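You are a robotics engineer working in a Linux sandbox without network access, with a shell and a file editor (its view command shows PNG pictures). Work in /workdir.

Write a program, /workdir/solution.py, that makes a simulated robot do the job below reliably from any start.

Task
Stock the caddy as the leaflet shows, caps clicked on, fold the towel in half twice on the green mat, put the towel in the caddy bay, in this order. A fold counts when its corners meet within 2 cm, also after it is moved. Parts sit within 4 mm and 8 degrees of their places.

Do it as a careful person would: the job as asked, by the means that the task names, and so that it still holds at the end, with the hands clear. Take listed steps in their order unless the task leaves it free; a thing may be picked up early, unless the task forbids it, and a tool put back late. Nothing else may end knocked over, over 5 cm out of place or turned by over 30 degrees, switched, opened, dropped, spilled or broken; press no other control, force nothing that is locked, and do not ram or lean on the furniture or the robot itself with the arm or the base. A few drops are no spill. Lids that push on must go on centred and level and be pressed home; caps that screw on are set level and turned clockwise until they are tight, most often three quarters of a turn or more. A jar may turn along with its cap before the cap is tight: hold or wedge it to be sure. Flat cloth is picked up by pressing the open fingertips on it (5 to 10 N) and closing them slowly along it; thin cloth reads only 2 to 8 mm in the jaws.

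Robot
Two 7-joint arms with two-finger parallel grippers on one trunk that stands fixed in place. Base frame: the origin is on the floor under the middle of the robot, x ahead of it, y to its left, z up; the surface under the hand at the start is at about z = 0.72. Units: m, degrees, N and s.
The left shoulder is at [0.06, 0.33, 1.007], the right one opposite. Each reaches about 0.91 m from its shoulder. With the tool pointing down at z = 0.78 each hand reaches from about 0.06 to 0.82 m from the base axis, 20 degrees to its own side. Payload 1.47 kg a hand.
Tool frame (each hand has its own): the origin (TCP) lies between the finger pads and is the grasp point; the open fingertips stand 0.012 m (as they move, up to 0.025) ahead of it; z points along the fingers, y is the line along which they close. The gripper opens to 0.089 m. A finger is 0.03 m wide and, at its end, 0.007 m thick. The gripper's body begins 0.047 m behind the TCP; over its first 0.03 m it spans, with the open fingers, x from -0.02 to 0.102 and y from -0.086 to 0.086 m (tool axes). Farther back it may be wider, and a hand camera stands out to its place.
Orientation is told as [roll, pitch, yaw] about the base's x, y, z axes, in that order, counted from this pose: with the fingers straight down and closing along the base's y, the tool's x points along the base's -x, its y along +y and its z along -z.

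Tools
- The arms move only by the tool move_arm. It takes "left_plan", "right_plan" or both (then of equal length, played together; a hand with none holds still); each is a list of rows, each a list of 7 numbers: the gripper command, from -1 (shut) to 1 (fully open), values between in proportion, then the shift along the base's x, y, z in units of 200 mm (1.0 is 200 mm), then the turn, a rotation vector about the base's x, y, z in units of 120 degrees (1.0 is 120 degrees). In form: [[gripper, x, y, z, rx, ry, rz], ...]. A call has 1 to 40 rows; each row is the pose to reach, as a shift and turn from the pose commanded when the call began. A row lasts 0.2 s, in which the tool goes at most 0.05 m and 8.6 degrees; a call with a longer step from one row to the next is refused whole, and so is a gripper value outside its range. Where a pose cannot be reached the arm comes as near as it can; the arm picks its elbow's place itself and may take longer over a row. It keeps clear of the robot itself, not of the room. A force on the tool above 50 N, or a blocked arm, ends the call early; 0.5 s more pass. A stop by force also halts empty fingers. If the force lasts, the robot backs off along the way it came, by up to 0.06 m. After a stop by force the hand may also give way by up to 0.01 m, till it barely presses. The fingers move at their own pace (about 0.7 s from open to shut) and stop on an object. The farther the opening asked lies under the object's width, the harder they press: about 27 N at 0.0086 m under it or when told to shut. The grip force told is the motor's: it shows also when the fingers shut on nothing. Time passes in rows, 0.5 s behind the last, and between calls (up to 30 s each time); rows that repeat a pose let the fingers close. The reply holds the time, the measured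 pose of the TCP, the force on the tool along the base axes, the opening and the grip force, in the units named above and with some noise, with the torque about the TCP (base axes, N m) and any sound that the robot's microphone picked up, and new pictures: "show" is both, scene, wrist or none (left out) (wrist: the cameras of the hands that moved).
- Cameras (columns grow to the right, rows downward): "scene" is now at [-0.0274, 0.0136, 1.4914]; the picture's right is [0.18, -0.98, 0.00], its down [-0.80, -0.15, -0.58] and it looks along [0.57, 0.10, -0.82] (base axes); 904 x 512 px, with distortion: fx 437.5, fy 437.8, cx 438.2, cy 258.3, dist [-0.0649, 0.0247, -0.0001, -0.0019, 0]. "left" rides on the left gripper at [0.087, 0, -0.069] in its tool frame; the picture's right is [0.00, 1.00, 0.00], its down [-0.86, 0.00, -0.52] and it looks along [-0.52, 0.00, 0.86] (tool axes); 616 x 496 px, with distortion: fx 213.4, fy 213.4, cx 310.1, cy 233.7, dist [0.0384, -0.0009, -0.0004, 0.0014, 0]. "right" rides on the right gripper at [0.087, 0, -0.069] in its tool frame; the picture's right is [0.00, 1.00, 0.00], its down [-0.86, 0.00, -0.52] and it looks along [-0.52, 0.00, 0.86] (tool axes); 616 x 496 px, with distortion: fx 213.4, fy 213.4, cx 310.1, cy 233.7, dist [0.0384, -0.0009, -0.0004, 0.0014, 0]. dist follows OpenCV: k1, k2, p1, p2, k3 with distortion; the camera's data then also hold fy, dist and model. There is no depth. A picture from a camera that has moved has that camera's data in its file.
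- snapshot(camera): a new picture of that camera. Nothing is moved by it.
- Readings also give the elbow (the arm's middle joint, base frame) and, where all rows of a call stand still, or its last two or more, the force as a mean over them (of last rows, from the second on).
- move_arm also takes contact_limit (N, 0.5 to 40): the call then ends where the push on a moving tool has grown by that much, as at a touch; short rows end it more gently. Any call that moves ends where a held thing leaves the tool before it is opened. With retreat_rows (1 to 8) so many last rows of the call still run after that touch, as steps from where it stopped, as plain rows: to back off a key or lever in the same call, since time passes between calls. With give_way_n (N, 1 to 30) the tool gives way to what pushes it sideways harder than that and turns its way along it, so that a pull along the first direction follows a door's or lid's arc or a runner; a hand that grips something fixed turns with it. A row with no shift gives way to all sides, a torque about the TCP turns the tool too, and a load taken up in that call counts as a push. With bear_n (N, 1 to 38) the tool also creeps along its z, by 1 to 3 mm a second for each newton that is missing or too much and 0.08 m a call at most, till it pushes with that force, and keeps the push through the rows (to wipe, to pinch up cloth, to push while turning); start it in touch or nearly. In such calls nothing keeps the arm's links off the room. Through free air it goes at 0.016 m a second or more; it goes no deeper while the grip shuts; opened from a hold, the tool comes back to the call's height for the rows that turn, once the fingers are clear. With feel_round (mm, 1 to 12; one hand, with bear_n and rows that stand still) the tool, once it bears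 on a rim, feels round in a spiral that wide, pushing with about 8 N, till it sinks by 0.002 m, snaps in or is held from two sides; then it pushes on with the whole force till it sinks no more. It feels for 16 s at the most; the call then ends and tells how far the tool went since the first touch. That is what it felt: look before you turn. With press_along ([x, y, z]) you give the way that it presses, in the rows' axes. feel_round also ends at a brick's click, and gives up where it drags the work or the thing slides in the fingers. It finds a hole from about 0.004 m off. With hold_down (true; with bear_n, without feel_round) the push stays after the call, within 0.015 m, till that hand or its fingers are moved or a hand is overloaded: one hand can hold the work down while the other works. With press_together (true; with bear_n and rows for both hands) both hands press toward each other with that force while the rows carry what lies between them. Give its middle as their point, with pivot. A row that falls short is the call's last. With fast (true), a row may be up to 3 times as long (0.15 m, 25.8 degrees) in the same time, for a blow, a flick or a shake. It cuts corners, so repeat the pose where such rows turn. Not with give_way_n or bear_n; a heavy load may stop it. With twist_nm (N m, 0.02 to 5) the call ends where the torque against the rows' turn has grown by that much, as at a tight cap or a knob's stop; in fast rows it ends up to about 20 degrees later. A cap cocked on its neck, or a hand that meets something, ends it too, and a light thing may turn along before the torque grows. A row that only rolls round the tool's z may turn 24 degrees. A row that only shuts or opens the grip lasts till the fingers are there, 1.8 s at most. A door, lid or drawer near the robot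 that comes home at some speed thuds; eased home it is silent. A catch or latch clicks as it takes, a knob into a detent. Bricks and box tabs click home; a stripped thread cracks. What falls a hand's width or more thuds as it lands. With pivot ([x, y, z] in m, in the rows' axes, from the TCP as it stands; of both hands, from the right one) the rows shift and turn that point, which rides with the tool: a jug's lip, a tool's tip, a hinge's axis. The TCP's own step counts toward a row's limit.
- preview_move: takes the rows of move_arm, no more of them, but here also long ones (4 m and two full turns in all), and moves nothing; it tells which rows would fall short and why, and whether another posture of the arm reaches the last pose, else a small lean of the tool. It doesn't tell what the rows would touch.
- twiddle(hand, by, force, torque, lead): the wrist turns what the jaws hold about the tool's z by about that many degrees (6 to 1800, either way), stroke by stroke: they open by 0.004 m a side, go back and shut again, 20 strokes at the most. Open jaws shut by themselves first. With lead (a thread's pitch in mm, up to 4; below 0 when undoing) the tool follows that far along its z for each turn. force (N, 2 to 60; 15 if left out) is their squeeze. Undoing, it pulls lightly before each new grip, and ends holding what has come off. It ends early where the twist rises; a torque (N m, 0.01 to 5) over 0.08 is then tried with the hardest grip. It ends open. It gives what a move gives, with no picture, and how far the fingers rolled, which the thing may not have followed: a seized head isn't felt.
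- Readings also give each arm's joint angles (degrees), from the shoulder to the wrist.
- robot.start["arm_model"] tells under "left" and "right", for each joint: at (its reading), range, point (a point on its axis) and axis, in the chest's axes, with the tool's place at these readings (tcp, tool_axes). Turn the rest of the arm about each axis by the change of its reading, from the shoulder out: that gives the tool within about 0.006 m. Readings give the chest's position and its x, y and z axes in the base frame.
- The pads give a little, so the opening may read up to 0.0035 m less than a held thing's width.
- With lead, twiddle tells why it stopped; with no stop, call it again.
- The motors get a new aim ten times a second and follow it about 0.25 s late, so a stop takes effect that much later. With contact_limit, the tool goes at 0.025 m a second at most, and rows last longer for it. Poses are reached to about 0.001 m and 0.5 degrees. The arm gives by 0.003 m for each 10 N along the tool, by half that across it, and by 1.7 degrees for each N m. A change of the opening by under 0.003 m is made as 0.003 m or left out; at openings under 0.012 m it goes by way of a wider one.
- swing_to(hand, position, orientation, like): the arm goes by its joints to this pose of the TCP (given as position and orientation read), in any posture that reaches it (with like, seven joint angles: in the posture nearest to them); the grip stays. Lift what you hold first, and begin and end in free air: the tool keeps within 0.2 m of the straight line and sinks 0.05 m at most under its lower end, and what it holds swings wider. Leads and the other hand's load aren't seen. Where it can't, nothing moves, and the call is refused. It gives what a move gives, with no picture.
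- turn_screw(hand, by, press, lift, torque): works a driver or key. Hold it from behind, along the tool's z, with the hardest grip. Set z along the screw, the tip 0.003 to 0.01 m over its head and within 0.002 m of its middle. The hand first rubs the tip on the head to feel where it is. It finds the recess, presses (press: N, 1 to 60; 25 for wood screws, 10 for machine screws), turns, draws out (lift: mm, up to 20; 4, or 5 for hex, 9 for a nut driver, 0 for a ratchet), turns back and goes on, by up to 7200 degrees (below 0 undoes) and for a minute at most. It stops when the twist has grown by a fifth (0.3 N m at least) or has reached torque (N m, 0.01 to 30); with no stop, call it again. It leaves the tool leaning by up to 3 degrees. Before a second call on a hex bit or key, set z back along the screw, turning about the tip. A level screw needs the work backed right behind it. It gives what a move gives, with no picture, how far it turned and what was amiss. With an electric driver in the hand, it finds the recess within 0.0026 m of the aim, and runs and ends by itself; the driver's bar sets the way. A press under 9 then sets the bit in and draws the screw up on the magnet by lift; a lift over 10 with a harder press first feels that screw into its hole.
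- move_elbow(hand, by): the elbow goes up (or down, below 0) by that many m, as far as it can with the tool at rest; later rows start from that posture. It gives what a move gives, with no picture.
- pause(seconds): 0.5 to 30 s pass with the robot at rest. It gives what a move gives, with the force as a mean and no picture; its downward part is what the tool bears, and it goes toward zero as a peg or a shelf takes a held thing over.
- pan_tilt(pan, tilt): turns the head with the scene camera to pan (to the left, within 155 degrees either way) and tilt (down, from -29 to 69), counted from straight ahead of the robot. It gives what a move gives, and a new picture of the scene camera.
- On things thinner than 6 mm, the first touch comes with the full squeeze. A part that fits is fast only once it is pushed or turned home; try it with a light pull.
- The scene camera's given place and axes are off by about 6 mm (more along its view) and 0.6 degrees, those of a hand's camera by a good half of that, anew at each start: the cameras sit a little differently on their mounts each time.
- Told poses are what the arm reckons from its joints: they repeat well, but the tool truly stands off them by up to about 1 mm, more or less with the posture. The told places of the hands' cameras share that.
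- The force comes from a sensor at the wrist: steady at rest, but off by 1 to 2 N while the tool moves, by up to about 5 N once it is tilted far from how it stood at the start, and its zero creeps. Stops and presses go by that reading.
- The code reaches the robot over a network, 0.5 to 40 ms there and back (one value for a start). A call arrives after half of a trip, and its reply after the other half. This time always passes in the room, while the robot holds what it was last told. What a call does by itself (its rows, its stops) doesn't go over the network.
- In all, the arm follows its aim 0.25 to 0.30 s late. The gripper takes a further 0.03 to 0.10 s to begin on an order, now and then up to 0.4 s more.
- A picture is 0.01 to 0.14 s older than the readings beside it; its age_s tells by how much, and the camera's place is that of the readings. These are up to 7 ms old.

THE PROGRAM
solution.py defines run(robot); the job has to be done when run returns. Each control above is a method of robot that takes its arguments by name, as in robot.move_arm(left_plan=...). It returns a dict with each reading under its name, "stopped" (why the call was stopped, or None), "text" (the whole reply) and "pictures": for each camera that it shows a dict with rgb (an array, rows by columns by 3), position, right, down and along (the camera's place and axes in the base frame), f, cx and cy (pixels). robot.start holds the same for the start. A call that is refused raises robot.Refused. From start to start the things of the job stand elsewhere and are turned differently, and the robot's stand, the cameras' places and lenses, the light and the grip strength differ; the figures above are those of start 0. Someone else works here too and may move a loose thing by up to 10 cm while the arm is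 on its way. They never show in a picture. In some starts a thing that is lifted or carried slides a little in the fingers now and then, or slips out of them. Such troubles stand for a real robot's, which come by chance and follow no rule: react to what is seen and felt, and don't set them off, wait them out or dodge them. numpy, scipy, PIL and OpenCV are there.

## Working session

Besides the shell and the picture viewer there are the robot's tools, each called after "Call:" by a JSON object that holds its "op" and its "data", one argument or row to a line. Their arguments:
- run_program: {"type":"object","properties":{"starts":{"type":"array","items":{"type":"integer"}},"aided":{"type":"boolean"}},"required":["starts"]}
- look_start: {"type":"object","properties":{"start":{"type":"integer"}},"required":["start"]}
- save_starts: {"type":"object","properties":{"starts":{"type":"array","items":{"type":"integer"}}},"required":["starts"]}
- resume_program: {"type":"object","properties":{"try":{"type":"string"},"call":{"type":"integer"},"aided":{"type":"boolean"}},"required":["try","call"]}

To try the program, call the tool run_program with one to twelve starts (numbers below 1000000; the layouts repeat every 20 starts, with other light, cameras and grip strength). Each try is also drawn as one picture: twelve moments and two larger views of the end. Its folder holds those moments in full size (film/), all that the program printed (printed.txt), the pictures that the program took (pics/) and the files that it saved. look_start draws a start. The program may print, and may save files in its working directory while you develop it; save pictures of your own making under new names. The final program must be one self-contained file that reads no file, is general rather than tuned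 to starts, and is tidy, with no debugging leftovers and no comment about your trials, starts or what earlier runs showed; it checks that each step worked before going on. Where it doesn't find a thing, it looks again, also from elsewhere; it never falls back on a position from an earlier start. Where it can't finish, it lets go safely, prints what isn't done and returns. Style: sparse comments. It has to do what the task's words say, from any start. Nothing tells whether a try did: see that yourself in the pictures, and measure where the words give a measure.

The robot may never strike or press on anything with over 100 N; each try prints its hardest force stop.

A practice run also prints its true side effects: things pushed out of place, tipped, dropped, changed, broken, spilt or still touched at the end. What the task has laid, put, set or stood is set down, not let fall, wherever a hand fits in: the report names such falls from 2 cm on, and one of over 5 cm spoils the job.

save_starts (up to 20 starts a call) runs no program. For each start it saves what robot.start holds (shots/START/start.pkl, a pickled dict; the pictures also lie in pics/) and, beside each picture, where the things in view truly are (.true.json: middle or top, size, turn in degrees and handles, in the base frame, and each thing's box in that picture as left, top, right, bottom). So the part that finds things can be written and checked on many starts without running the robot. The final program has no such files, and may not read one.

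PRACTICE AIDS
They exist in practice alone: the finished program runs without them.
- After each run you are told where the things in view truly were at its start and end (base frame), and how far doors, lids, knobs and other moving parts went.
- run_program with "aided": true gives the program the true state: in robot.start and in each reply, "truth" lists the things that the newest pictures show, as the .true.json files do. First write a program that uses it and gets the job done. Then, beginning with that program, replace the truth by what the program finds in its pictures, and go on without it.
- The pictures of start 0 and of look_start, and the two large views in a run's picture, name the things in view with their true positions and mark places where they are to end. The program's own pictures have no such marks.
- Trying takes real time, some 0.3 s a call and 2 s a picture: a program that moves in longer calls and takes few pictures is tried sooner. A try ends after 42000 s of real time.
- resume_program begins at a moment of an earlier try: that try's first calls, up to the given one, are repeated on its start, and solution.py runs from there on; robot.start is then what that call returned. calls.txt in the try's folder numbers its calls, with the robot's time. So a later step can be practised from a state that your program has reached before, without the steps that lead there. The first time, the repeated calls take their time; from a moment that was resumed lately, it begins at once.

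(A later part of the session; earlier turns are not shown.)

View /workdir/tmp/sc8.png

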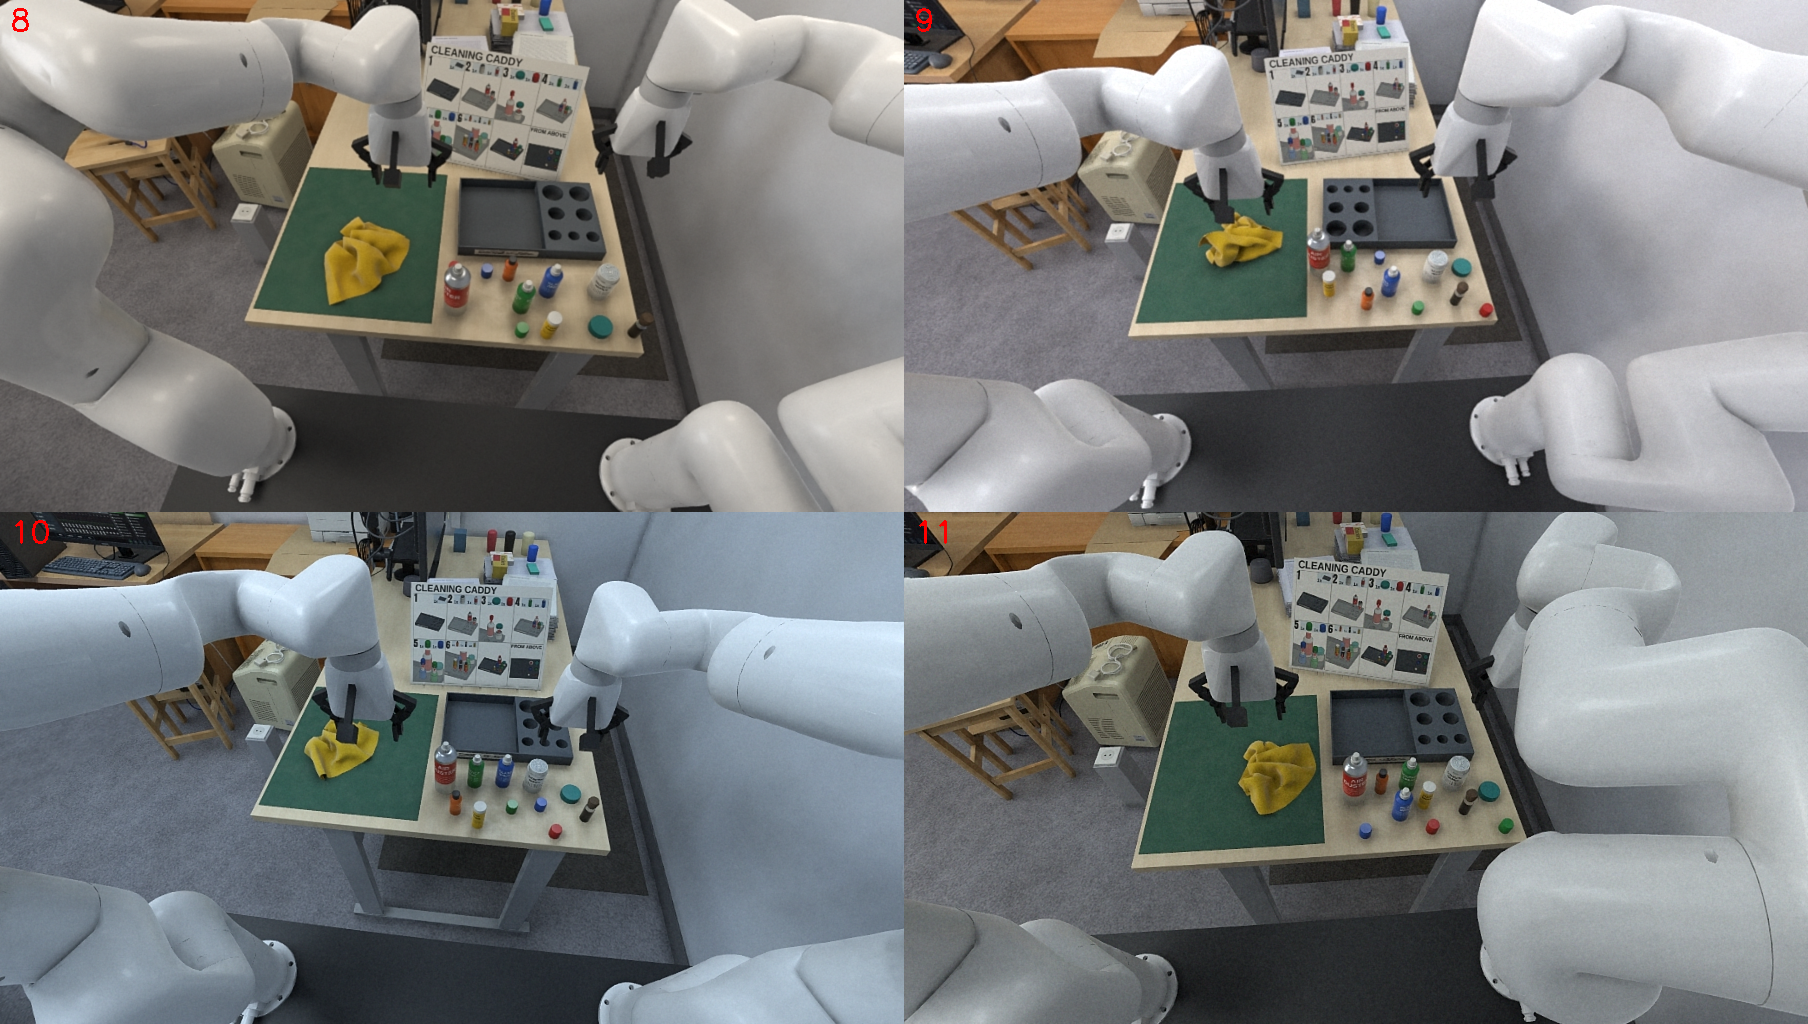

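View /workdir/tmp/sc12.png

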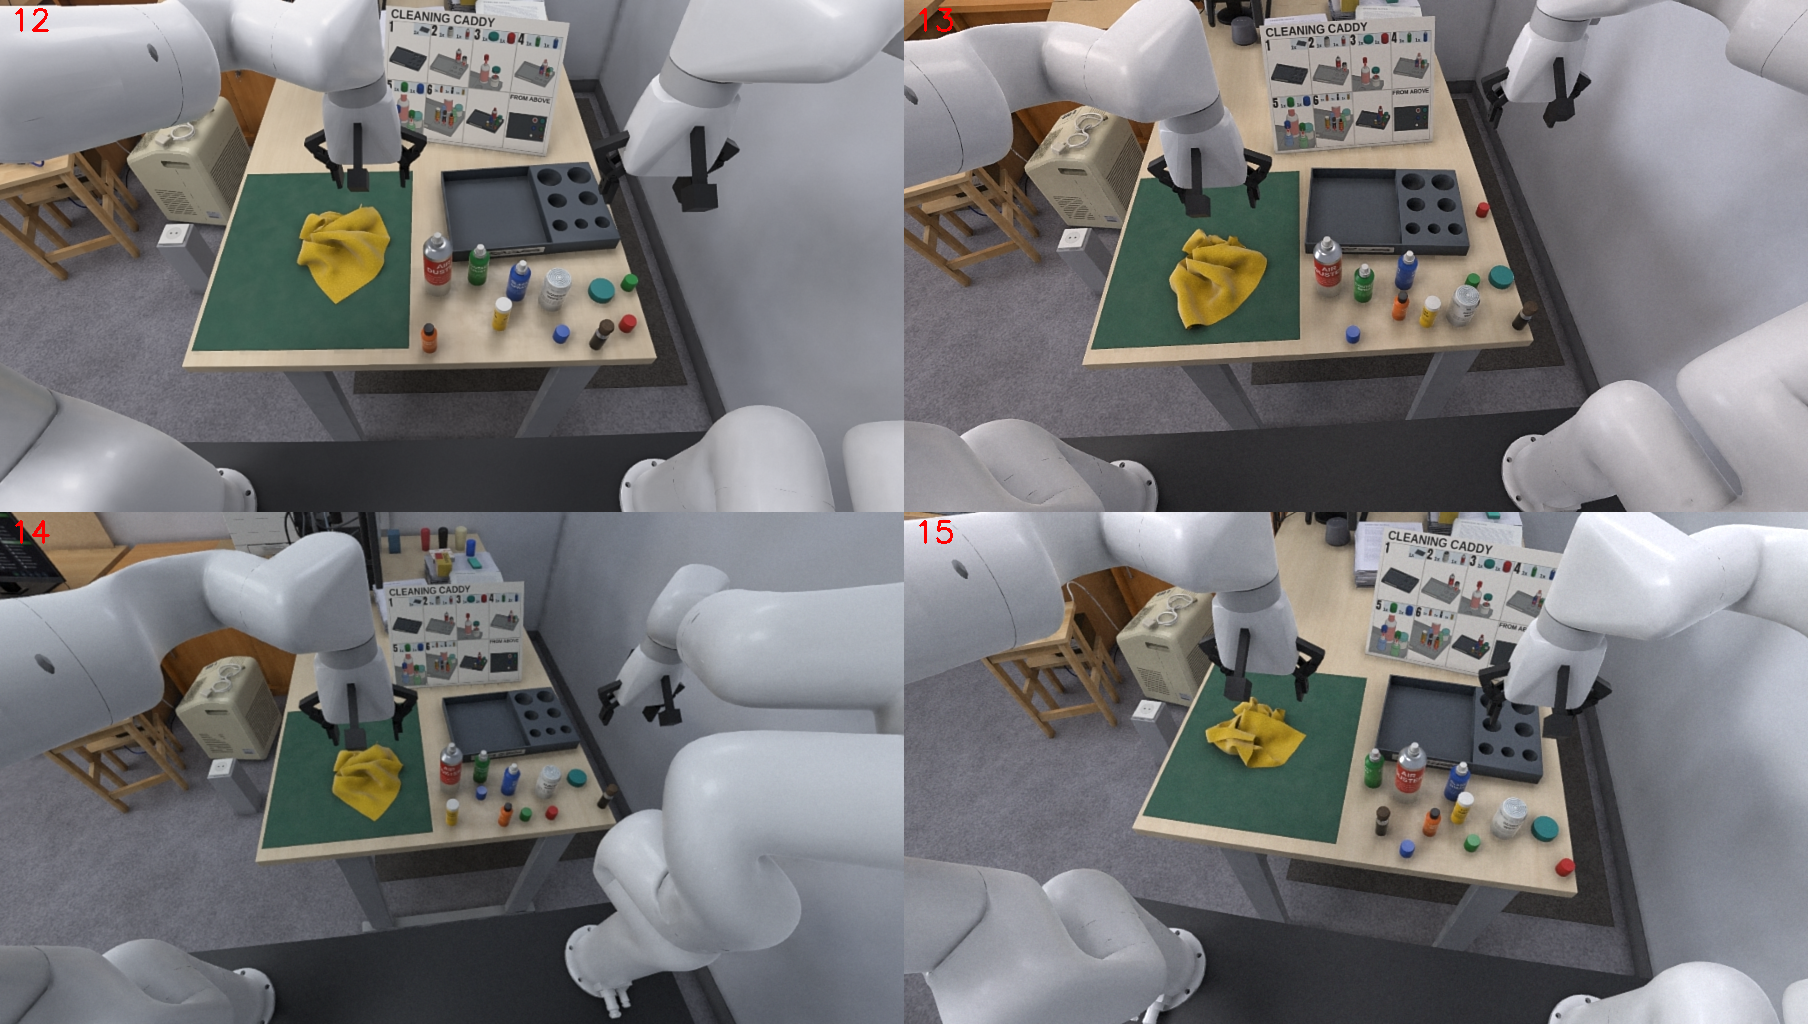

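View /workdir/tmp/sc16.png

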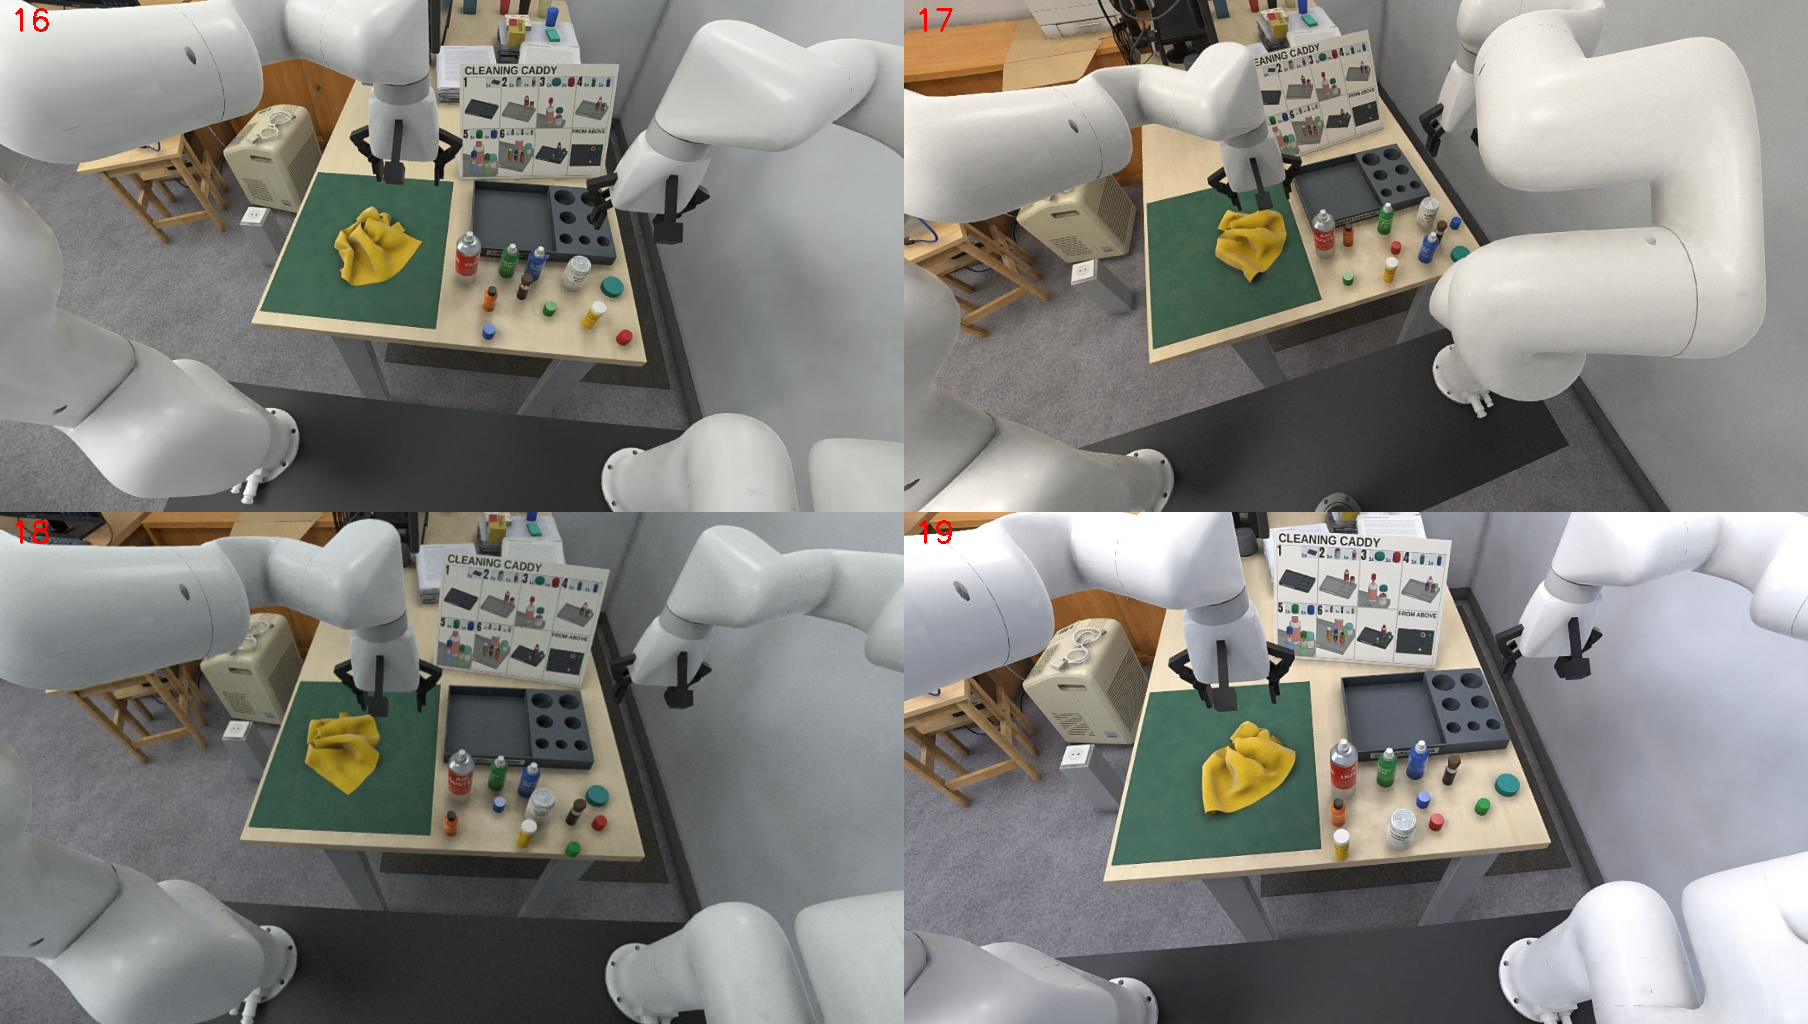

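```bash
mkdir -p /workdir/dev && cd /workdir && cat > dev/base.py <<'EOF'
import math
import numpy as np
import cv2
from scipy.spatial.transform import Rotation as Rot

DOWN = np.diag([-1.0, 1.0, -1.0])

def rpy(o):
    return Rot.from_euler('xyz', o, degrees=True)

class Cam:
    def __init__(s, p):
        s.rgb = p.get('rgb')
        s.pos = np.array(p['position'], float)
        s.R = np.array([p['right'], p['down'], p['along']], float)
        s.K = np.array([[p['f'], 0, p['cx']], [0, p.get('fy', p['f']), p['cy']], [0, 0, 1.0]])
        s.dist = np.array(p.get('dist', np.zeros(5)), float)
    def project(s, P):
        P = np.asarray(P, float)
        q = (P - s.pos) @ s.R.T
        z = np.maximum(q[..., 2], 1e-6)
        x, y = q[..., 0] / z, q[..., 1] / z
        k1, k2, p1, p2, k3 = s.dist
        r2 = x * x + y * y
        g = 1 + r2 * (k1 + r2 * (k2 + r2 * k3))
        xd = x * g + 2 * p1 * x * y + p2 * (r2 + 2 * x * x)
        yd = y * g + p1 * (r2 + 2 * y * y) + 2 * p2 * x * y
        return np.stack([s.K[0, 0] * xd + s.K[0, 2], s.K[1, 1] * yd + s.K[1, 2]], -1)
    def ray(s, uv):
        uv = np.asarray(uv, float)
        n = cv2.undistortPointsIter(uv.reshape(-1, 1, 2), s.K, s.dist, None, None, (3, 30, 1e-9)).reshape(-1, 2)
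        d = np.c_[n, np.ones(len(n))] @ s.R
        return (d / np.linalg.norm(d, axis=1)[:, None]).reshape(uv.shape[:-1] + (3,))
    def on_plane(s, uv, z):
        d = s.ray(uv)
        return s.pos + d * ((z - s.pos[2]) / d[..., 2])[..., None]

class Bot:
    def __init__(s, robot):
        s.r = robot
        s.last = robot.start
        s.grip = {h: 1.0 if s.last[h + '_opening'] > 0.085 else -1.0 for h in ('left', 'right')}
        s.cmd = {h: (s.pos(h), s.rot(h)) for h in ('left', 'right')}
    def pos(s, h):
        return np.array(s.last[h + '_position'], float)
    def rot(s, h):
        return rpy(s.last[h + '_orientation'])
    def rows(s, h, way, n=None):
        p0, r0 = s.cmd[h]
        out = []
        for p, r, g in way:
            out.append([float(g), *((np.array(p) - p0) / 0.2), *(np.degrees((r * r0.inv()).as_rotvec()) / 120)])
        return [[float(v) for v in row] for row in out]
    def line(s, h, p, r=None, g=None, step=0.045, turn=8.0, n=None, start=None):
        p0, r0 = start or s.cmd[h]
        p = p0 if p is None else np.array(p, float)
        r = r0 if r is None else r
        g = s.grip[h] if g is None else g
        rv = (r * r0.inv()).as_rotvec()
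        n = n or max(1, math.ceil(np.linalg.norm(p - p0) / step), math.ceil(np.degrees(np.linalg.norm(rv)) / turn))
        return [(p0 + (p - p0) * k / n, Rot.from_rotvec(rv * k / n) * r0, g) for k in range(1, n + 1)]
    def play(s, ways, **kw):
        n = max(len(w) for w in ways.values())
        ways = {h: list(w) + [w[-1]] * (n - len(w)) for h, w in ways.items()}
        for i in range(0, n, 40):
            part = {h: w[i:i + 40] for h, w in ways.items()}
            args = {h + '_plan': s.rows(h, w) for h, w in part.items()}
            k = dict(kw)
            if i + 40 < n:
                k.pop('show', None)
            s.last = s.r.move_arm(**args, **k)
            for h, w in part.items():
                s.grip[h] = w[-1][2]
                if s.last['stopped'] or 'bear_n' in kw or 'give_way_n' in kw:
                    s.cmd[h] = (s.pos(h), s.rot(h))
                else:
                    s.cmd[h] = (np.array(w[-1][0]), w[-1][1])
            if s.last['stopped']:
                break
        return s.last
    def go(s, h, p=None, r=None, g=None, step=0.045, turn=8.0, n=None, **kw):
        return s.play({h: s.line(h, p, r, g, step, turn, n)}, **kw)
EOF
cat > dev/mk.sh <<'EOF'
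#!/bin/bash
cd /workdir; cat "$@" > solution.py; python3 -m py_compile solution.py
EOF
chmod +x dev/mk.sh
python3 - <<'EOF'
import sys,pickle,numpy as np
sys.path.insert(0,'/workdir/dev')
from base import *
s=pickle.load(open('/workdir/shots/2/start.pkl','rb'))
c=Cam(s['pictures']['scene'])
print(c.on_plane([[385,657-512],[548,654-512]],0.72))
print(c.on_plane([[195,861-512],[662,874-512],[585,650-512],[275,640-512]],0.72))
for x in (0.9,0.93,0.96,1.0):
    d=c.ray([[556,524-512]])[0]; print(c.pos+d*(x-c.pos[0])/d[0])
EOF
```

```text
[[ 0.85595149  0.16479035  0.72      ]
 [ 0.88236815 -0.24886012  0.72      ]]
[[ 0.29364506  0.46121964  0.72      ]
 [ 0.29536174 -0.3945727   0.72      ]
 [ 0.9023784  -0.34717107  0.72      ]
 [ 0.91566182  0.46133735  0.72      ]]
[ 0.9        -0.20611093  1.04145296]
[ 0.93       -0.21286501  1.0269047 ]
[ 0.96       -0.21961909  1.01235645]
[ 1.         -0.22862453  0.99295878]
```

```bash
cd /workdir && cat > dev/e1.py <<'EOF'

def run(robot):
    b = Bot(robot)
    print(robot.start.keys())
    b.go('left', [0.35, 0.45, 1.05])
    b.go('right', [0.6, -0.2, 1.0], rpy([0, -40, 0]))
    for z, x in ((0.96, 0.89), (0.85, 0.85)):
        for y in (-0.2, -0.1, 0.0, 0.1) if z > 0.9 else (0.1, 0.0, -0.1, -0.2):
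            r = b.go('right', [x - (y + 0.2) * 0.065, y, z], show='wrist')
            print(r['text'])
    print({k: v for k, v in r.items() if k != 'pictures'})
    b.go('right', [0.7, -0.2, 0.9], rpy([0, 0, 0]))
    b.go('right', [0.72, -0.24, 0.85], rpy([0, 25, 0]), show='wrist')
    b.go('right', [0.6, -0.24, 0.95], rpy([0, 25, 0]), show='wrist')
    b.go('right', [0.45, -0.2, 0.95], rpy([0, 25, 0]), show='wrist')
    b.go('right', [0.35, -0.35, 1.05], rpy([0, 0, 0]), show='both')
EOF
dev/mk.sh dev/base.py dev/e1.py
```

```text
(no output)
```

Call:
{"op": "run_program", "data": {
  "starts": [2],
  "aided": true
}}

```text
start 2: the program ran to its end; ended at 24 s after 15 calls; force stops 0; side effects: none; picture: runs/002_start2/film.png
truly, at the start (base frame, m): cleaning caddy middle [0.645, -0.17, 0.738], turned -88.0 degrees; air duster can middle [0.42, 0.004, 0.8], turned -12.0 degrees; wipes pot middle [0.436, -0.22, 0.761], turned 5.0 degrees; blue spray bottle middle [0.393, -0.152, 0.772], turned -2.0 degrees; green spray bottle middle [0.479, -0.127, 0.772], turned -2.0 degrees; swab tube middle [0.351, -0.301, 0.759], turned 92.0 degrees; keyboard brush middle [0.384, -0.356, 0.76], turned -135.0 degrees; label remover bottle middle [0.39, -0.065, 0.757], turned 38.0 degrees; blue spray cap middle [0.34, -0.101, 0.733], turned 177.0 degrees; green spray cap middle [0.37, -0.242, 0.733], turned -146.0 degrees; red spray cap middle [0.327, -0.353, 0.733], turned -12.0 degrees; teal pot lid middle [0.472, -0.326, 0.728], turned -70.0 degrees; towel middle [0.505, 0.295, 0.74], its own corners [[0.535, 0.346, 0.723], [0.598, 0.261, 0.76], [0.581, 0.204, 0.723], [0.371, 0.29, 0.723]], 30% lying open; green mat top [0.56, 0.25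, 0.722], turned -90.0 degrees; caddy bay top [0.643, -0.1, 0.725], turned -88.0 degrees
truly, at the end (base frame, m): cleaning caddy middle [0.645, -0.17, 0.738], turned -88.0 degrees; air duster can middle [0.42, 0.004, 0.8], turned -12.0 degrees; wipes pot middle [0.436, -0.22, 0.761], turned 5.0 degrees; blue spray bottle middle [0.393, -0.152, 0.772], turned -2.0 degrees; green spray bottle middle [0.479, -0.127, 0.772], turned -2.0 degrees; swab tube middle [0.351, -0.301, 0.759], turned 92.0 degrees; keyboard brush middle [0.384, -0.356, 0.76], turned -135.0 degrees; label remover bottle middle [0.39, -0.065, 0.757], turned 38.0 degrees; blue spray cap middle [0.34, -0.101, 0.733], turned 177.0 degrees; green spray cap middle [0.37, -0.242, 0.733], turned -146.0 degrees; red spray cap middle [0.327, -0.353, 0.733], turned -12.0 degrees; teal pot lid middle [0.472, -0.326, 0.728], turned -70.0 degrees; towel middle [0.505, 0.295, 0.74], its own corners [[0.535, 0.346, 0.723], [0.598, 0.261, 0.76], [0.581, 0.204, 0.723], [0.371, 0.29, 0.723]], 30% lying open; green mat top [0.56, 0.25, 0.722], turned -90.0 degrees; caddy bay top [0.643, -0.1, 0.725], turned -88.0 degrees
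0.0, -0.0001, 1.0069], 'chest axes': [[1.0, -0.0002, 0.0], [0.0002, 1.0, 0.0001], [0.0, -0.0001, 1.0]], 'head pan, tilt': [1.8, 55.0], 'truth': [{'name': 'cleaning caddy', 'centre': [0.645, -0.17, 0.738], 'size': [0.35, 0.232, 0.036], 'yaw': -88.0, 'tilt': 0, 'foot_top_z': [0.72, 0.756]}, {'name': 'air duster can', 'centre': [0.42, 0.004, 0.8], 'size': [0.052, 0.052, 0.161], 'yaw': -12.0, 'tilt': 0, 'foot_top_z': [0.72, 0.881]}, {'name': 'wipes pot', 'centre': [0.436, -0.22, 0.761], 'size': [0.05, 0.05, 0.082], 'yaw': 5.0, 'tilt': 0, 'foot_top_z': [0.72, 0.802]}, {'name': 'blue spray bottle', 'centre': [0.393, -0.152, 0.772], 'size': [0.038, 0.038, 0.104], 'yaw': -2.0, 'tilt': 0, 'foot_top_z': [0.72, 0.824]}, {'name': 'green spray bottle', 'centre': [0.479, -0.127, 0.772], 'size': [0.038, 0.038, 0.104], 'yaw': -2.0, 'tilt': 0, 'foot_top_z': [0.72, 0.824]}, {'name': 'swab tube', 'centre': [0.351, -0.301, 0.759], 'size': [0.029, 0.029, 0.078], 'yaw': 92.0, 'tilt': 0, 'foot_top_z': [0.72, 0.798]}, {'name': 'keyboard brush', 'centre': [0.384, -0.356, 0.76], 'size': [0.026, 0.026, 0.08], 'yaw': -135.0, 'tilt': 0, 'foot_top_z': [0.72, 0.8]}, {'name': 'label remover bottle', 'centre': [0.39, -0.065, 0.757], 'size': [0.028, 0.028, 0.075], 'yaw': 38.0, 'tilt': 0, 'foot_top_z': [0.72, 0.795]}, {'name': 'blue spray cap', 'centre': [0.34, -0.101, 0.733], 'size': [0.027, 0.027, 0.027], 'yaw': 177.0, 'tilt': 0, 'foot_top_z': [0.72, 0.747]}, {'name': 'green spray cap', 'centre': [0.37, -0.242, 0.733], 'size': [0.027, 0.027, 0.027], 'yaw': -146.0, 'tilt': 0, 'foot_top_z': [0.72, 0.747]}, {'name': 'red spray cap', 'centre': [0.327, -0.353, 0.733], 'size': [0.027, 0.027, 0.027], 'yaw': -12.0, 'tilt': 0, 'foot_top_z': [0.72, 0.747]}, {'name': 'teal pot lid', 'centre': [0.472, -0.326, 0.728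], 'size': [0.05, 0.05, 0.017], 'yaw': -70.0, 'tilt': 0, 'foot_top_z': [0.72, 0.737]}, {'name': 'towel', 'centre': [0.505, 0.295, 0.74], 'corners': [[0.581, 0.204, 0.723], [0.563, 0.361, 0.73], [0.368, 0.307, 0.729], [0.39, 0.252, 0.723]], 'top_z': 0.776, 'own_corners': [[0.535, 0.346, 0.723], [0.598, 0.261, 0.76], [0.581, 0.204, 0.723], [0.371, 0.29, 0.723]], 'lies_open': 0.3}, {'name': 'green mat', 'top': [0.56, 0.25, 0.722], 'size': [0.396, 0.456], 'yaw': -90.0}, {'name': 'caddy bay', 'top': [0.643, -0.1, 0.725], 'size': [0.2, 0.222], 'yaw': -88.0}, {'name': 'leaflet', 'centre': [0.968, -0.036, 0.853], 'size': [0.42, 0.193, 0.265], 'yaw': -87.0, 'tilt': 0, 'foot_top_z': [0.72, 0.985]}]}
```

```bash
cd /workdir; ls runs/002_start2 runs/002_start2/*/; cat runs/002_start2/calls.txt; head -c 2500 runs/002_start2/printed.txt
```

```text
runs/002_start2:
calls.txt
film
film.png
pics
printed.txt
solution.py

runs/002_start2/film/:
00_0s.png
01_0s.png
02_7s.png
03_7s.png
04_13s.png
05_13s.png
06_19s.png
07_19s.png
08_24s.png
09_24s.png
10_24s.png
11_24s.png

runs/002_start2/pics/:
000_left.json
000_left.png
000_right.json
000_right.png
000_scene.json
000_scene.png
003_right.json
003_right.png
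005_right.json
005_right.png
006_right.json
006_right.png
007_right.json
007_right.png
008_right.json
008_right.png
009_right.json
009_right.png
011_right.json
011_right.png
012_right.json
012_right.png
014_right.json
014_right.png
016_right.json
016_right.png
017_right.json
017_right.png
018_right.json
018_right.png
018_scene.json
018_scene.png
1 2.9 s move_arm
2 4.5 s move_arm
3 6.6 s move_arm
4 7.9 s move_arm
5 8.6 s move_arm
6 9.4 s move_arm
7 10.8 s move_arm
8 12.7 s move_arm
9 13.9 s move_arm
10 15.2 s move_arm
11 17.5 s move_arm
12 18.8 s move_arm
13 20.3 s move_arm
14 21.7 s move_arm
15 24.0 s move_arm
dict_keys(['stopped', 'text', 'time_s', 'left_position', 'left_orientation', 'left_force', 'left_moment', 'left_opening', 'left_grip_force', 'left_joint angles', 'left_elbow', 'right_position', 'right_orientation', 'right_force', 'right_moment', 'right_opening', 'right_grip_force', 'right_joint angles', 'right_elbow', 'chest position', 'chest axes', 'head pan, tilt', 'truth', 'pictures', 'arm_model'])
time_s: 6.6
left_position: [0.3505, 0.449, 1.0503]
left_orientation: [0.0, -0.1, 0.0]
left_force: [0.3, 0.5, 0.2]
left_moment: [-0.07, 0.04, 0.01]
left_opening: 0.0889
left_grip_force: 0.1
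left_joint angles: [35.4, -46.5, -39.3, 131.1, -27.4, 88.2, -173.2]
left_elbow: [-0.0709, 0.464, 1.2381]
right_position: [0.8897, -0.2, 0.9595]
right_orientation: [-0.2, -40.0, 0.1]
right_force: [-0.7, -0.3, -0.5]
right_moment: [0.05, -0.14, 0.01]
right_opening: 0.0889
right_grip_force: 0.1
right_joint angles: [12.8, 57.0, -5.9, 49.3, -4.4, 34.5, -166.0]
right_elbow: [0.3291, -0.2748, 1.1229]
right joints allow a turn about the tool's z of: [360.0, -10.0]
chest position: [0.0001, -0.0001, 1.0069]
chest axes: [[1.0, 0.0, 0.0], [0.0, 1.0, 0.0], [0.0, 0.0, 1.0]]
head pan, tilt: [1.8, 55.0]
time_s: 7.9
left_position: [0.3503, 0.4493, 1.0502]
left_orientation: [0.0, 0.0, 0.0]
left_force: [0.5, 0.2, 0.4]
left_moment: [-0.03, 0.08, 0.01]
left_opening: 0.0889
left_grip_force: 0.3
left_joint angles: [35.4, -46.5, -39.3, 131.1, -27.4, 88.3, -173.2]
left_elbow: [-0.0709, 0.464, 1.2381]
right_position: [0.8817, -0.0996, 0.9591]
right_orientation: [-0.2, -40.1, 0.1]
right_force: [-0.5, 0.2, -0.3]
right_moment: [0.02, -0.1, -0.01]
right_opening: 0.0889
right_grip_force: 0.1
right_joint angles: [20.1, 70.5, -9.1, 24.7, -5.8, 47.1, -157.6]
right_elbow: [0.339, -0.2371, 1.056]
right joints allow a turn about the tool's z of: [0.0, 0.0]
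chest position: [-0.0, 0.0001, 1.0069]
chest axes: [[1.0, 0.0001, 0.0], [-0.0001, 1.0, -0.0001], [0.0, 0.0001, 1.0]]
head pan, tilt: [1.8, 55.0]
time_s: 8.6
left_position: [0.3505, 0.449, 1.0503]
left_orientation: [0.0, 0.0, 0.0]
left_force: [0.3, 0.2, 0.4]
left_moment: [-0.04, 0.05, 0.01]
left_opening: 0.0889
left_grip_force: 0.1
left_joint angles: [35.4, -46.4, -39.3, 131.1, -27.3, 88.3, -173.2]
left_elbow: [-0.0709, 0.464, 1.2381]
right_position: [0.8819, -0.1002, 0.9596]
right_orientation: [-0.2, -40.1, 0.1]
right_force: [-0.6, -0.1, 0.2]
right_moment: [0.03, -0.07, 0.0]
right_opening: 0.0889
right_grip_force: 0.0
right_joint angles: [20.1, 70.1, -9.1, 25
```

```bash
cd /workdir; python3 -c "
import cv2,numpy as np
f=lambda n: cv2.resize(cv2.imread(f'runs/002_start2/pics/{n:03d}_right.png')[::-1,::-1][60:],None,fx=1.5,fy=1.5,interpolation=cv2.INTER_CUBIC)
cv2.imwrite('tmp/a.png',np.vstack([np.hstack([f(5),f(3)]),np.hstack([f(9),f(12)])]))
f=lambda n: cv2.resize(cv2.imread(f'runs/002_start2/pics/{n:03d}_right.png')[::-1,::-1][60:],None,fx=1.5,fy=1.5,interpolation=cv2.INTER_CUBIC)
cv2.imwrite('tmp/b.png',np.vstack([np.hstack([f(14),f(16)]),np.hstack([f(17),f(18)])]))
"
```

```text
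(no output)
```

View /workdir/tmp/a.png

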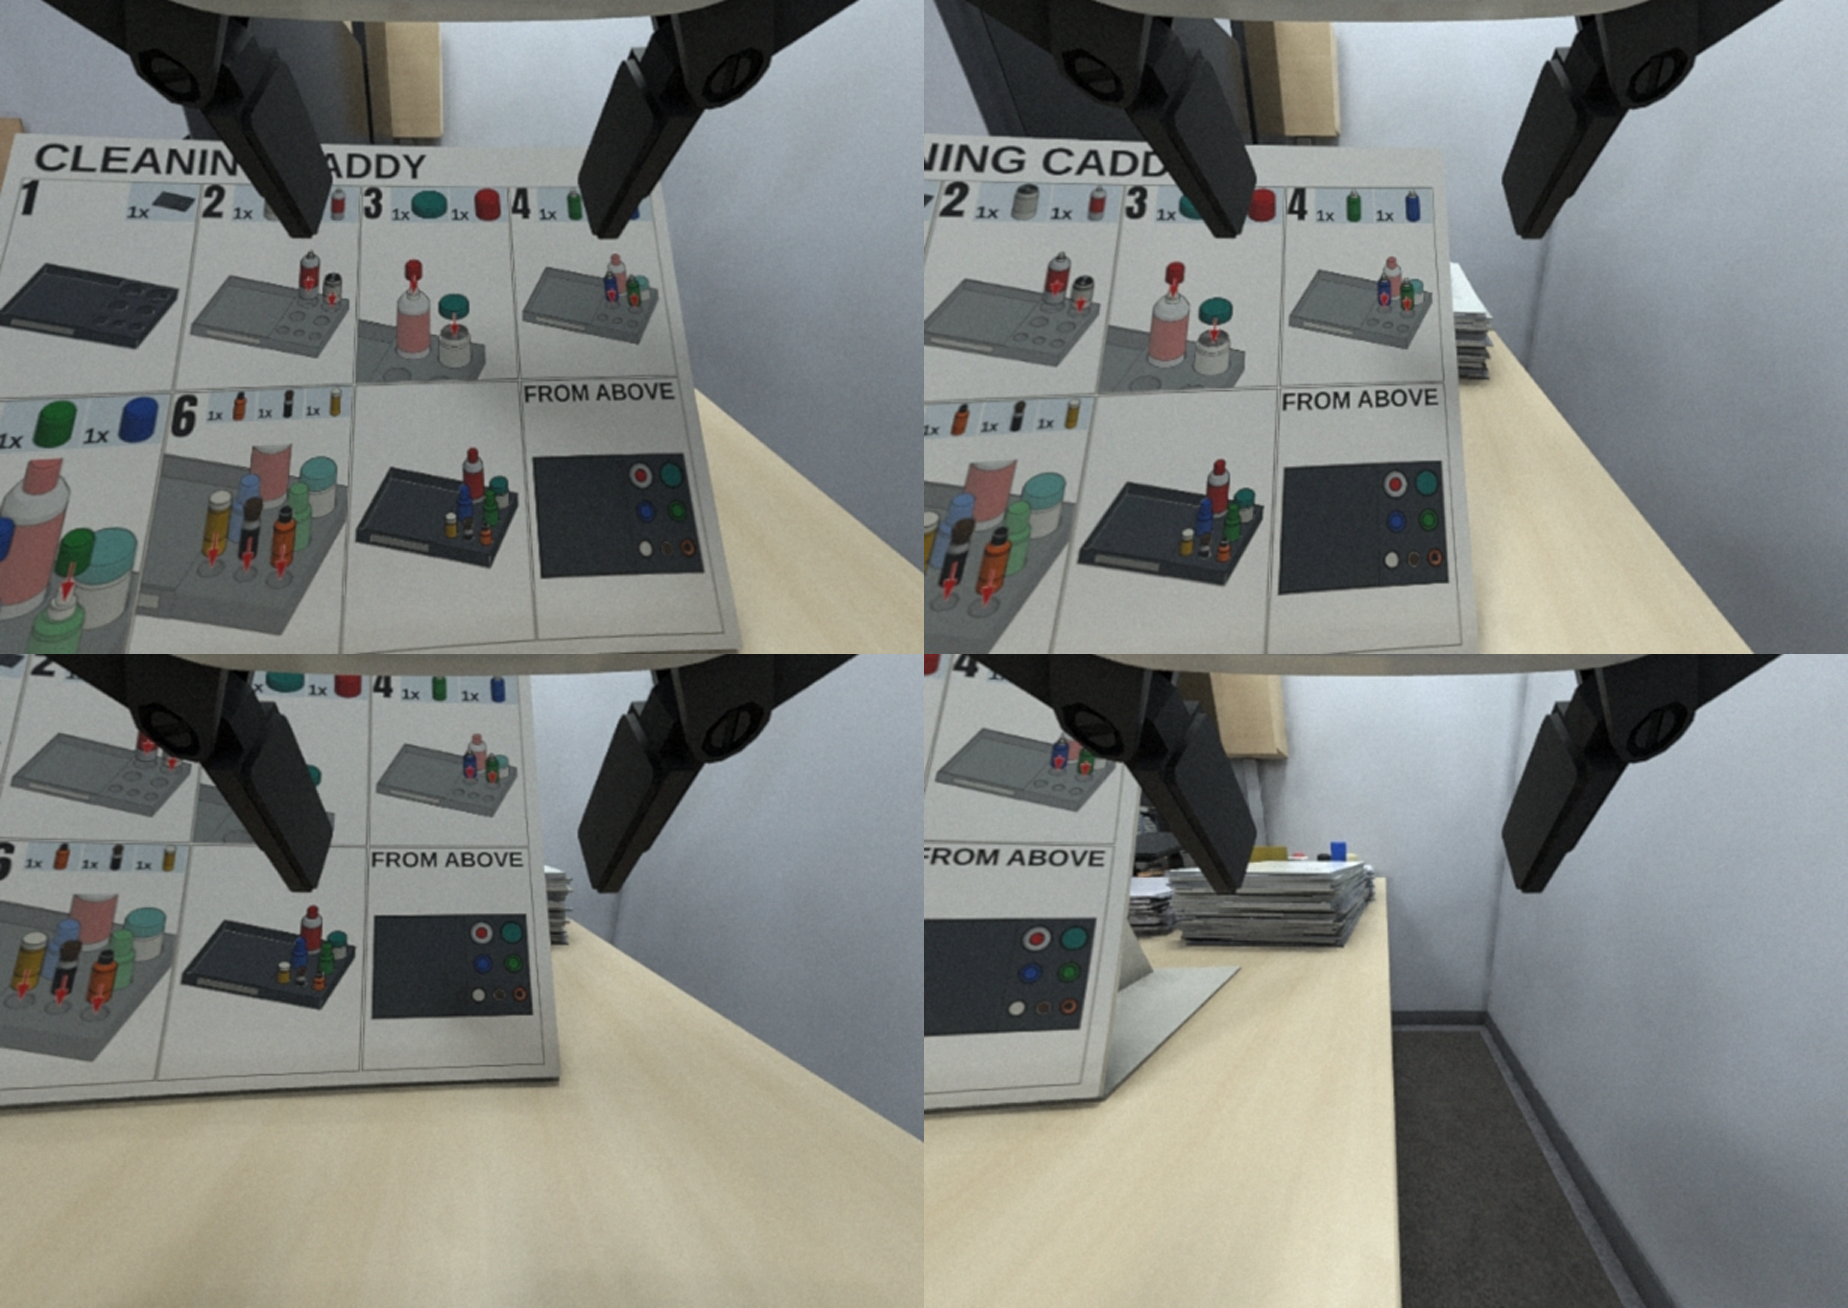

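View /workdir/tmp/b.png

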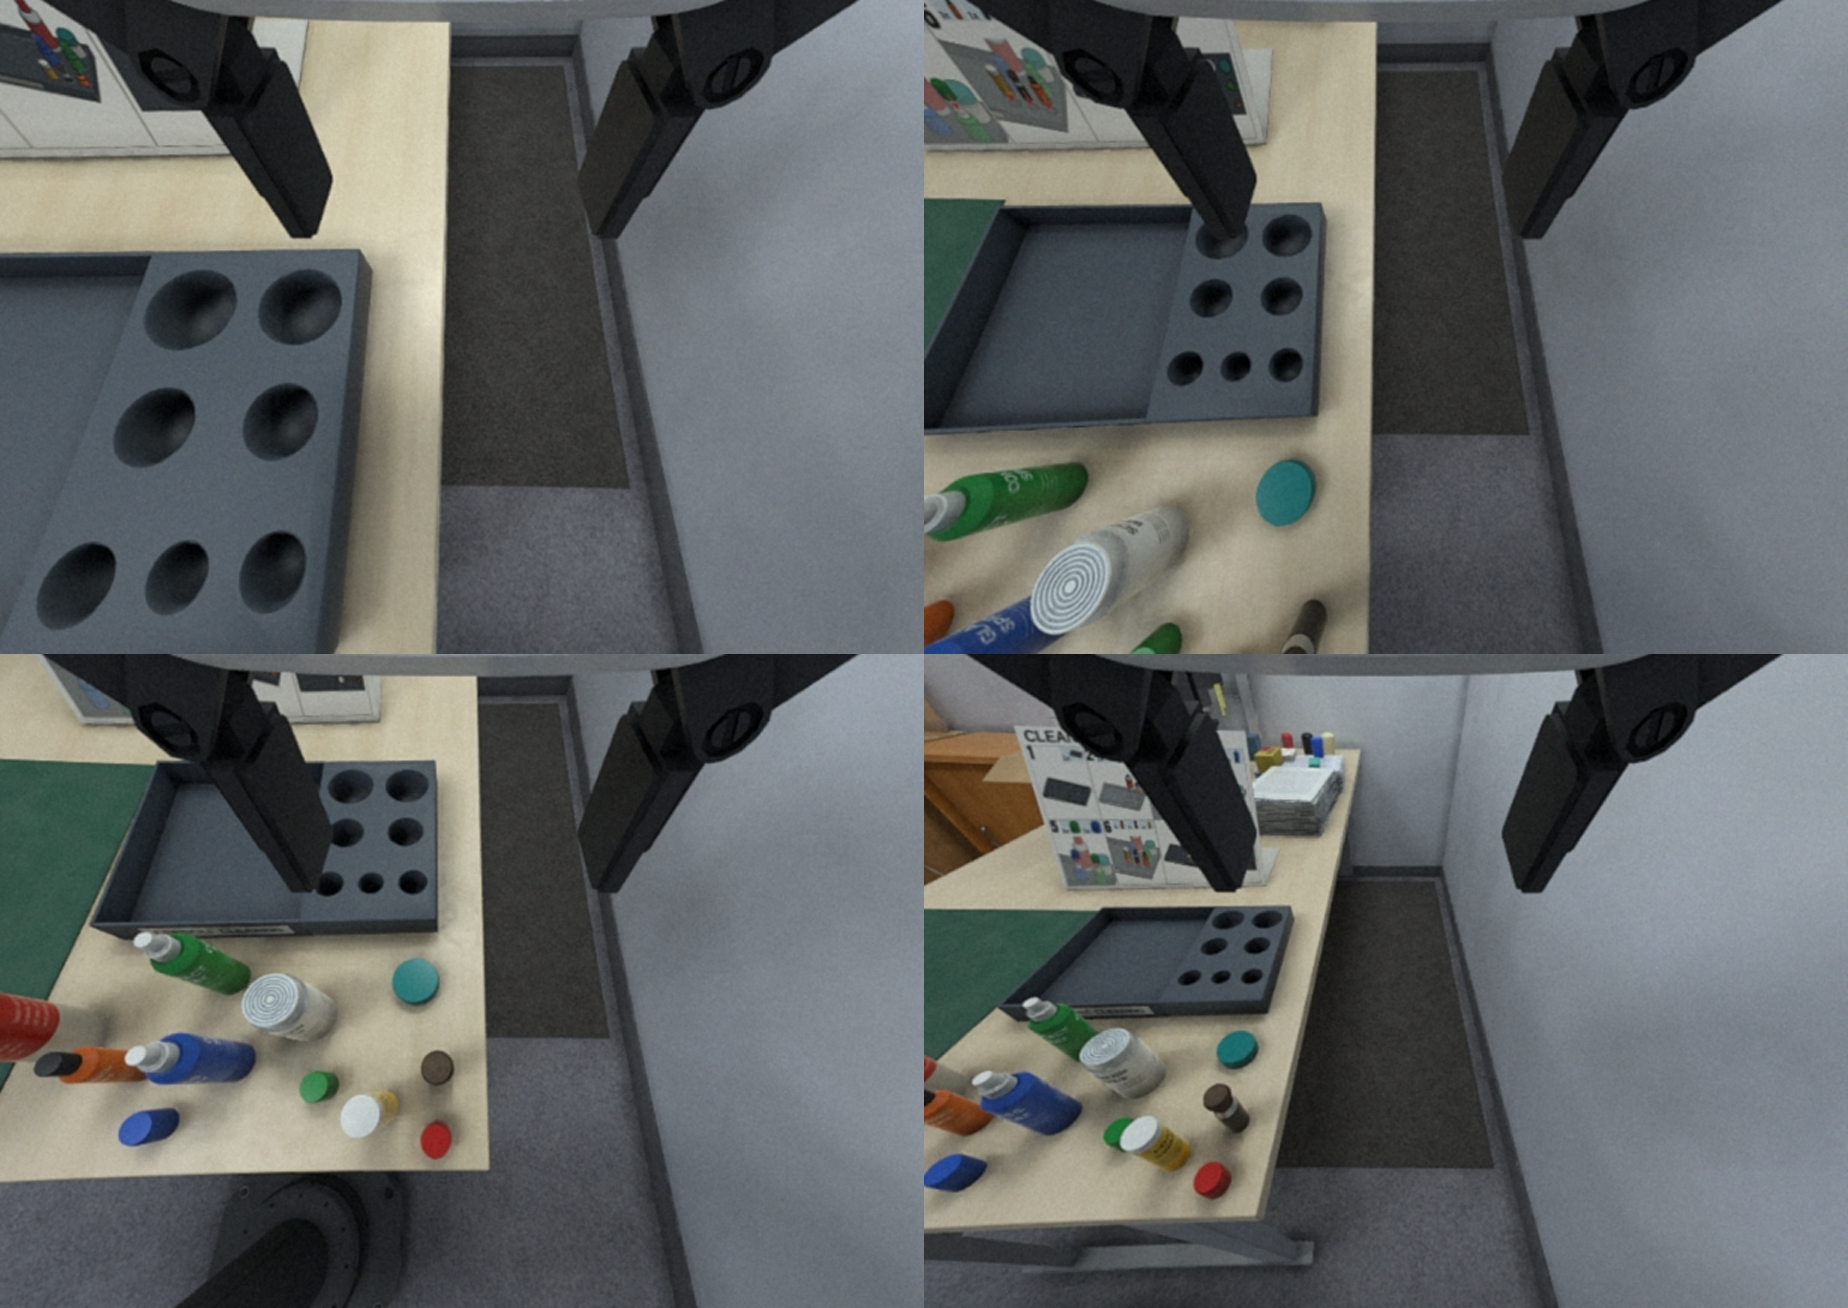

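```bash
cd /workdir; grep -vE '^(left_|right_(force|moment|opening|grip|elbow)|chest|head)' runs/002_start2/printed.txt | cut -c1-400 | head -60; python3 - <<'EOF'
import cv2,json,numpy as np
ims=[]
for i in range(20):
    im=cv2.imread(f'shots/{i}/pics/000_scene.png')
    t=[t for t in json.load(open(f'shots/{i}/pics/000_scene.true.json'))['things'] if t['name']=='leaflet']
    if not t: print(i,'none'); continue
    l,tp,r,b=t[0]['box']; print(i,t[0]['centre'],t[0]['yaw'])
    w=r-l;h=b-tp
    ims.append(cv2.resize(im[tp+h//2:b,l+w//4:r],(400,240),interpolation=cv2.INTER_CUBIC))
while len(ims)%4: ims.append(ims[0]*0)
cv2.imwrite('tmp/a.png',np.vstack([np.hstack(ims[k:k+4]) for k in range(0,len(ims),4)]))
EOF
```

```text
dict_keys(['stopped', 'text', 'time_s', 'left_position', 'left_orientation', 'left_force', 'left_moment', 'left_opening', 'left_grip_force', 'left_joint angles', 'left_elbow', 'right_position', 'right_orientation', 'right_force', 'right_moment', 'right_opening', 'right_grip_force', 'right_joint angles', 'right_elbow', 'chest position', 'chest axes', 'head pan, tilt', 'truth', 'pictures', 'arm_mode
time_s: 6.6
right_position: [0.8897, -0.2, 0.9595]
right_orientation: [-0.2, -40.0, 0.1]
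right_joint angles: [12.8, 57.0, -5.9, 49.3, -4.4, 34.5, -166.0]
right joints allow a turn about the tool's z of: [360.0, -10.0]
time_s: 7.9
right_position: [0.8817, -0.0996, 0.9591]
right_orientation: [-0.2, -40.1, 0.1]
right_joint angles: [20.1, 70.5, -9.1, 24.7, -5.8, 47.1, -157.6]
right joints allow a turn about the tool's z of: [0.0, 0.0]
time_s: 8.6
right_position: [0.8819, -0.1002, 0.9596]
right_orientation: [-0.2, -40.1, 0.1]
right_joint angles: [20.1, 70.1, -9.1, 25.4, -5.9, 46.7, -157.5]
right hand out of reach, approached as far as the arm can: row 1 (row 1: the arm is stretched; short by 0.034 m and 0.0 degrees)
right joints allow a turn about the tool's z of: [340.0, -20.0]
time_s: 9.4
right_position: [0.8804, -0.0954, 0.9594]
right_orientation: [-0.2, -40.1, 0.1]
right_joint angles: [20.5, 70.1, -9.3, 25.5, -6.1, 46.8, -157.0]
right hand out of reach, approached as far as the arm can: row 1 (row 1: the arm is stretched; short by 0.028 m and 0.0 degrees)
right joints allow a turn about the tool's z of: [340.0, -20.0]
time_s: 10.8
right_position: [0.8404, -0.0955, 0.8495]
right_orientation: [-0.2, -40.2, 0.1]
right_joint angles: [28.4, 58.7, -16.7, 66.1, -4.3, 18.9, -152.0]
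right joints allow a turn about the tool's z of: [360.0, -40.0]
time_s: 12.7
right_position: [0.8463, -0.1939, 0.8493]
right_orientation: [-0.2, -40.1, 0.1]
right_joint angles: [17.1, 53.4, -9.8, 75.0, -5.7, 12.9, -160.9]
right joints allow a turn about the tool's z of: [360.0, -40.0]
time_s: 13.9
right_position: [0.8531, -0.2953, 0.8495]
right_orientation: [-0.3, -40.1, 0.0]
right_joint angles: [-2.8, 52.3, 6.1, 76.5, -22.3, 12.0, -160.6]
right joints allow a turn about the tool's z of: [360.0, -30.0]
time_s: 15.2
right_position: [0.8594, -0.3947, 0.849]
right_orientation: [0.2, -40.0, -0.2]
right_joint angles: [-21.4, 57.0, 22.6, 71.9, -34.2, 15.9, -165.3]
right joints allow a turn about the tool's z of: [360.0, -20.0]
{'stopped': None, 'text': "time_s: 15.2\nleft_position: [0.3506, 0.4487, 1.0503]\nleft_orientation: [0.0, 0.0, 0.0]\nleft_force: [0.0, 0.1, 0.3]\nleft_moment: [-0.02, -0.01, 0.01]\nleft_opening: 0.0889\nleft_grip_force: 0.0\nleft_joint angles: [35.4, -46.4, -39.3, 131.1, -27.3, 88.2, -173.2]\nleft_elbow: [-0.0709, 0.464, 1.2381]\nright_position: [0.8594, -0.3947, 0.849]\nright_orientation: [0.2, -
0 none
1 none
2 none
3 none
4 none
5 none
6 none
7 none
8 none
9 none
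10 none
11 none
12 none
13 none
14 none
15 none
16 none
17 none
18 none
19 noneTraceback (most recent call last):
  File "<stdin>", line 11, in <module>
    return _nx.concatenate(arrs, 0, dtype=dtype, casting=casting)
           ~~~~~~~~~~~~~~~^^^^^^^^^^^^^^^^^^^^^^^^^^^^^^^^^^^^^^^
ValueError: need at least one array to concatenate
```

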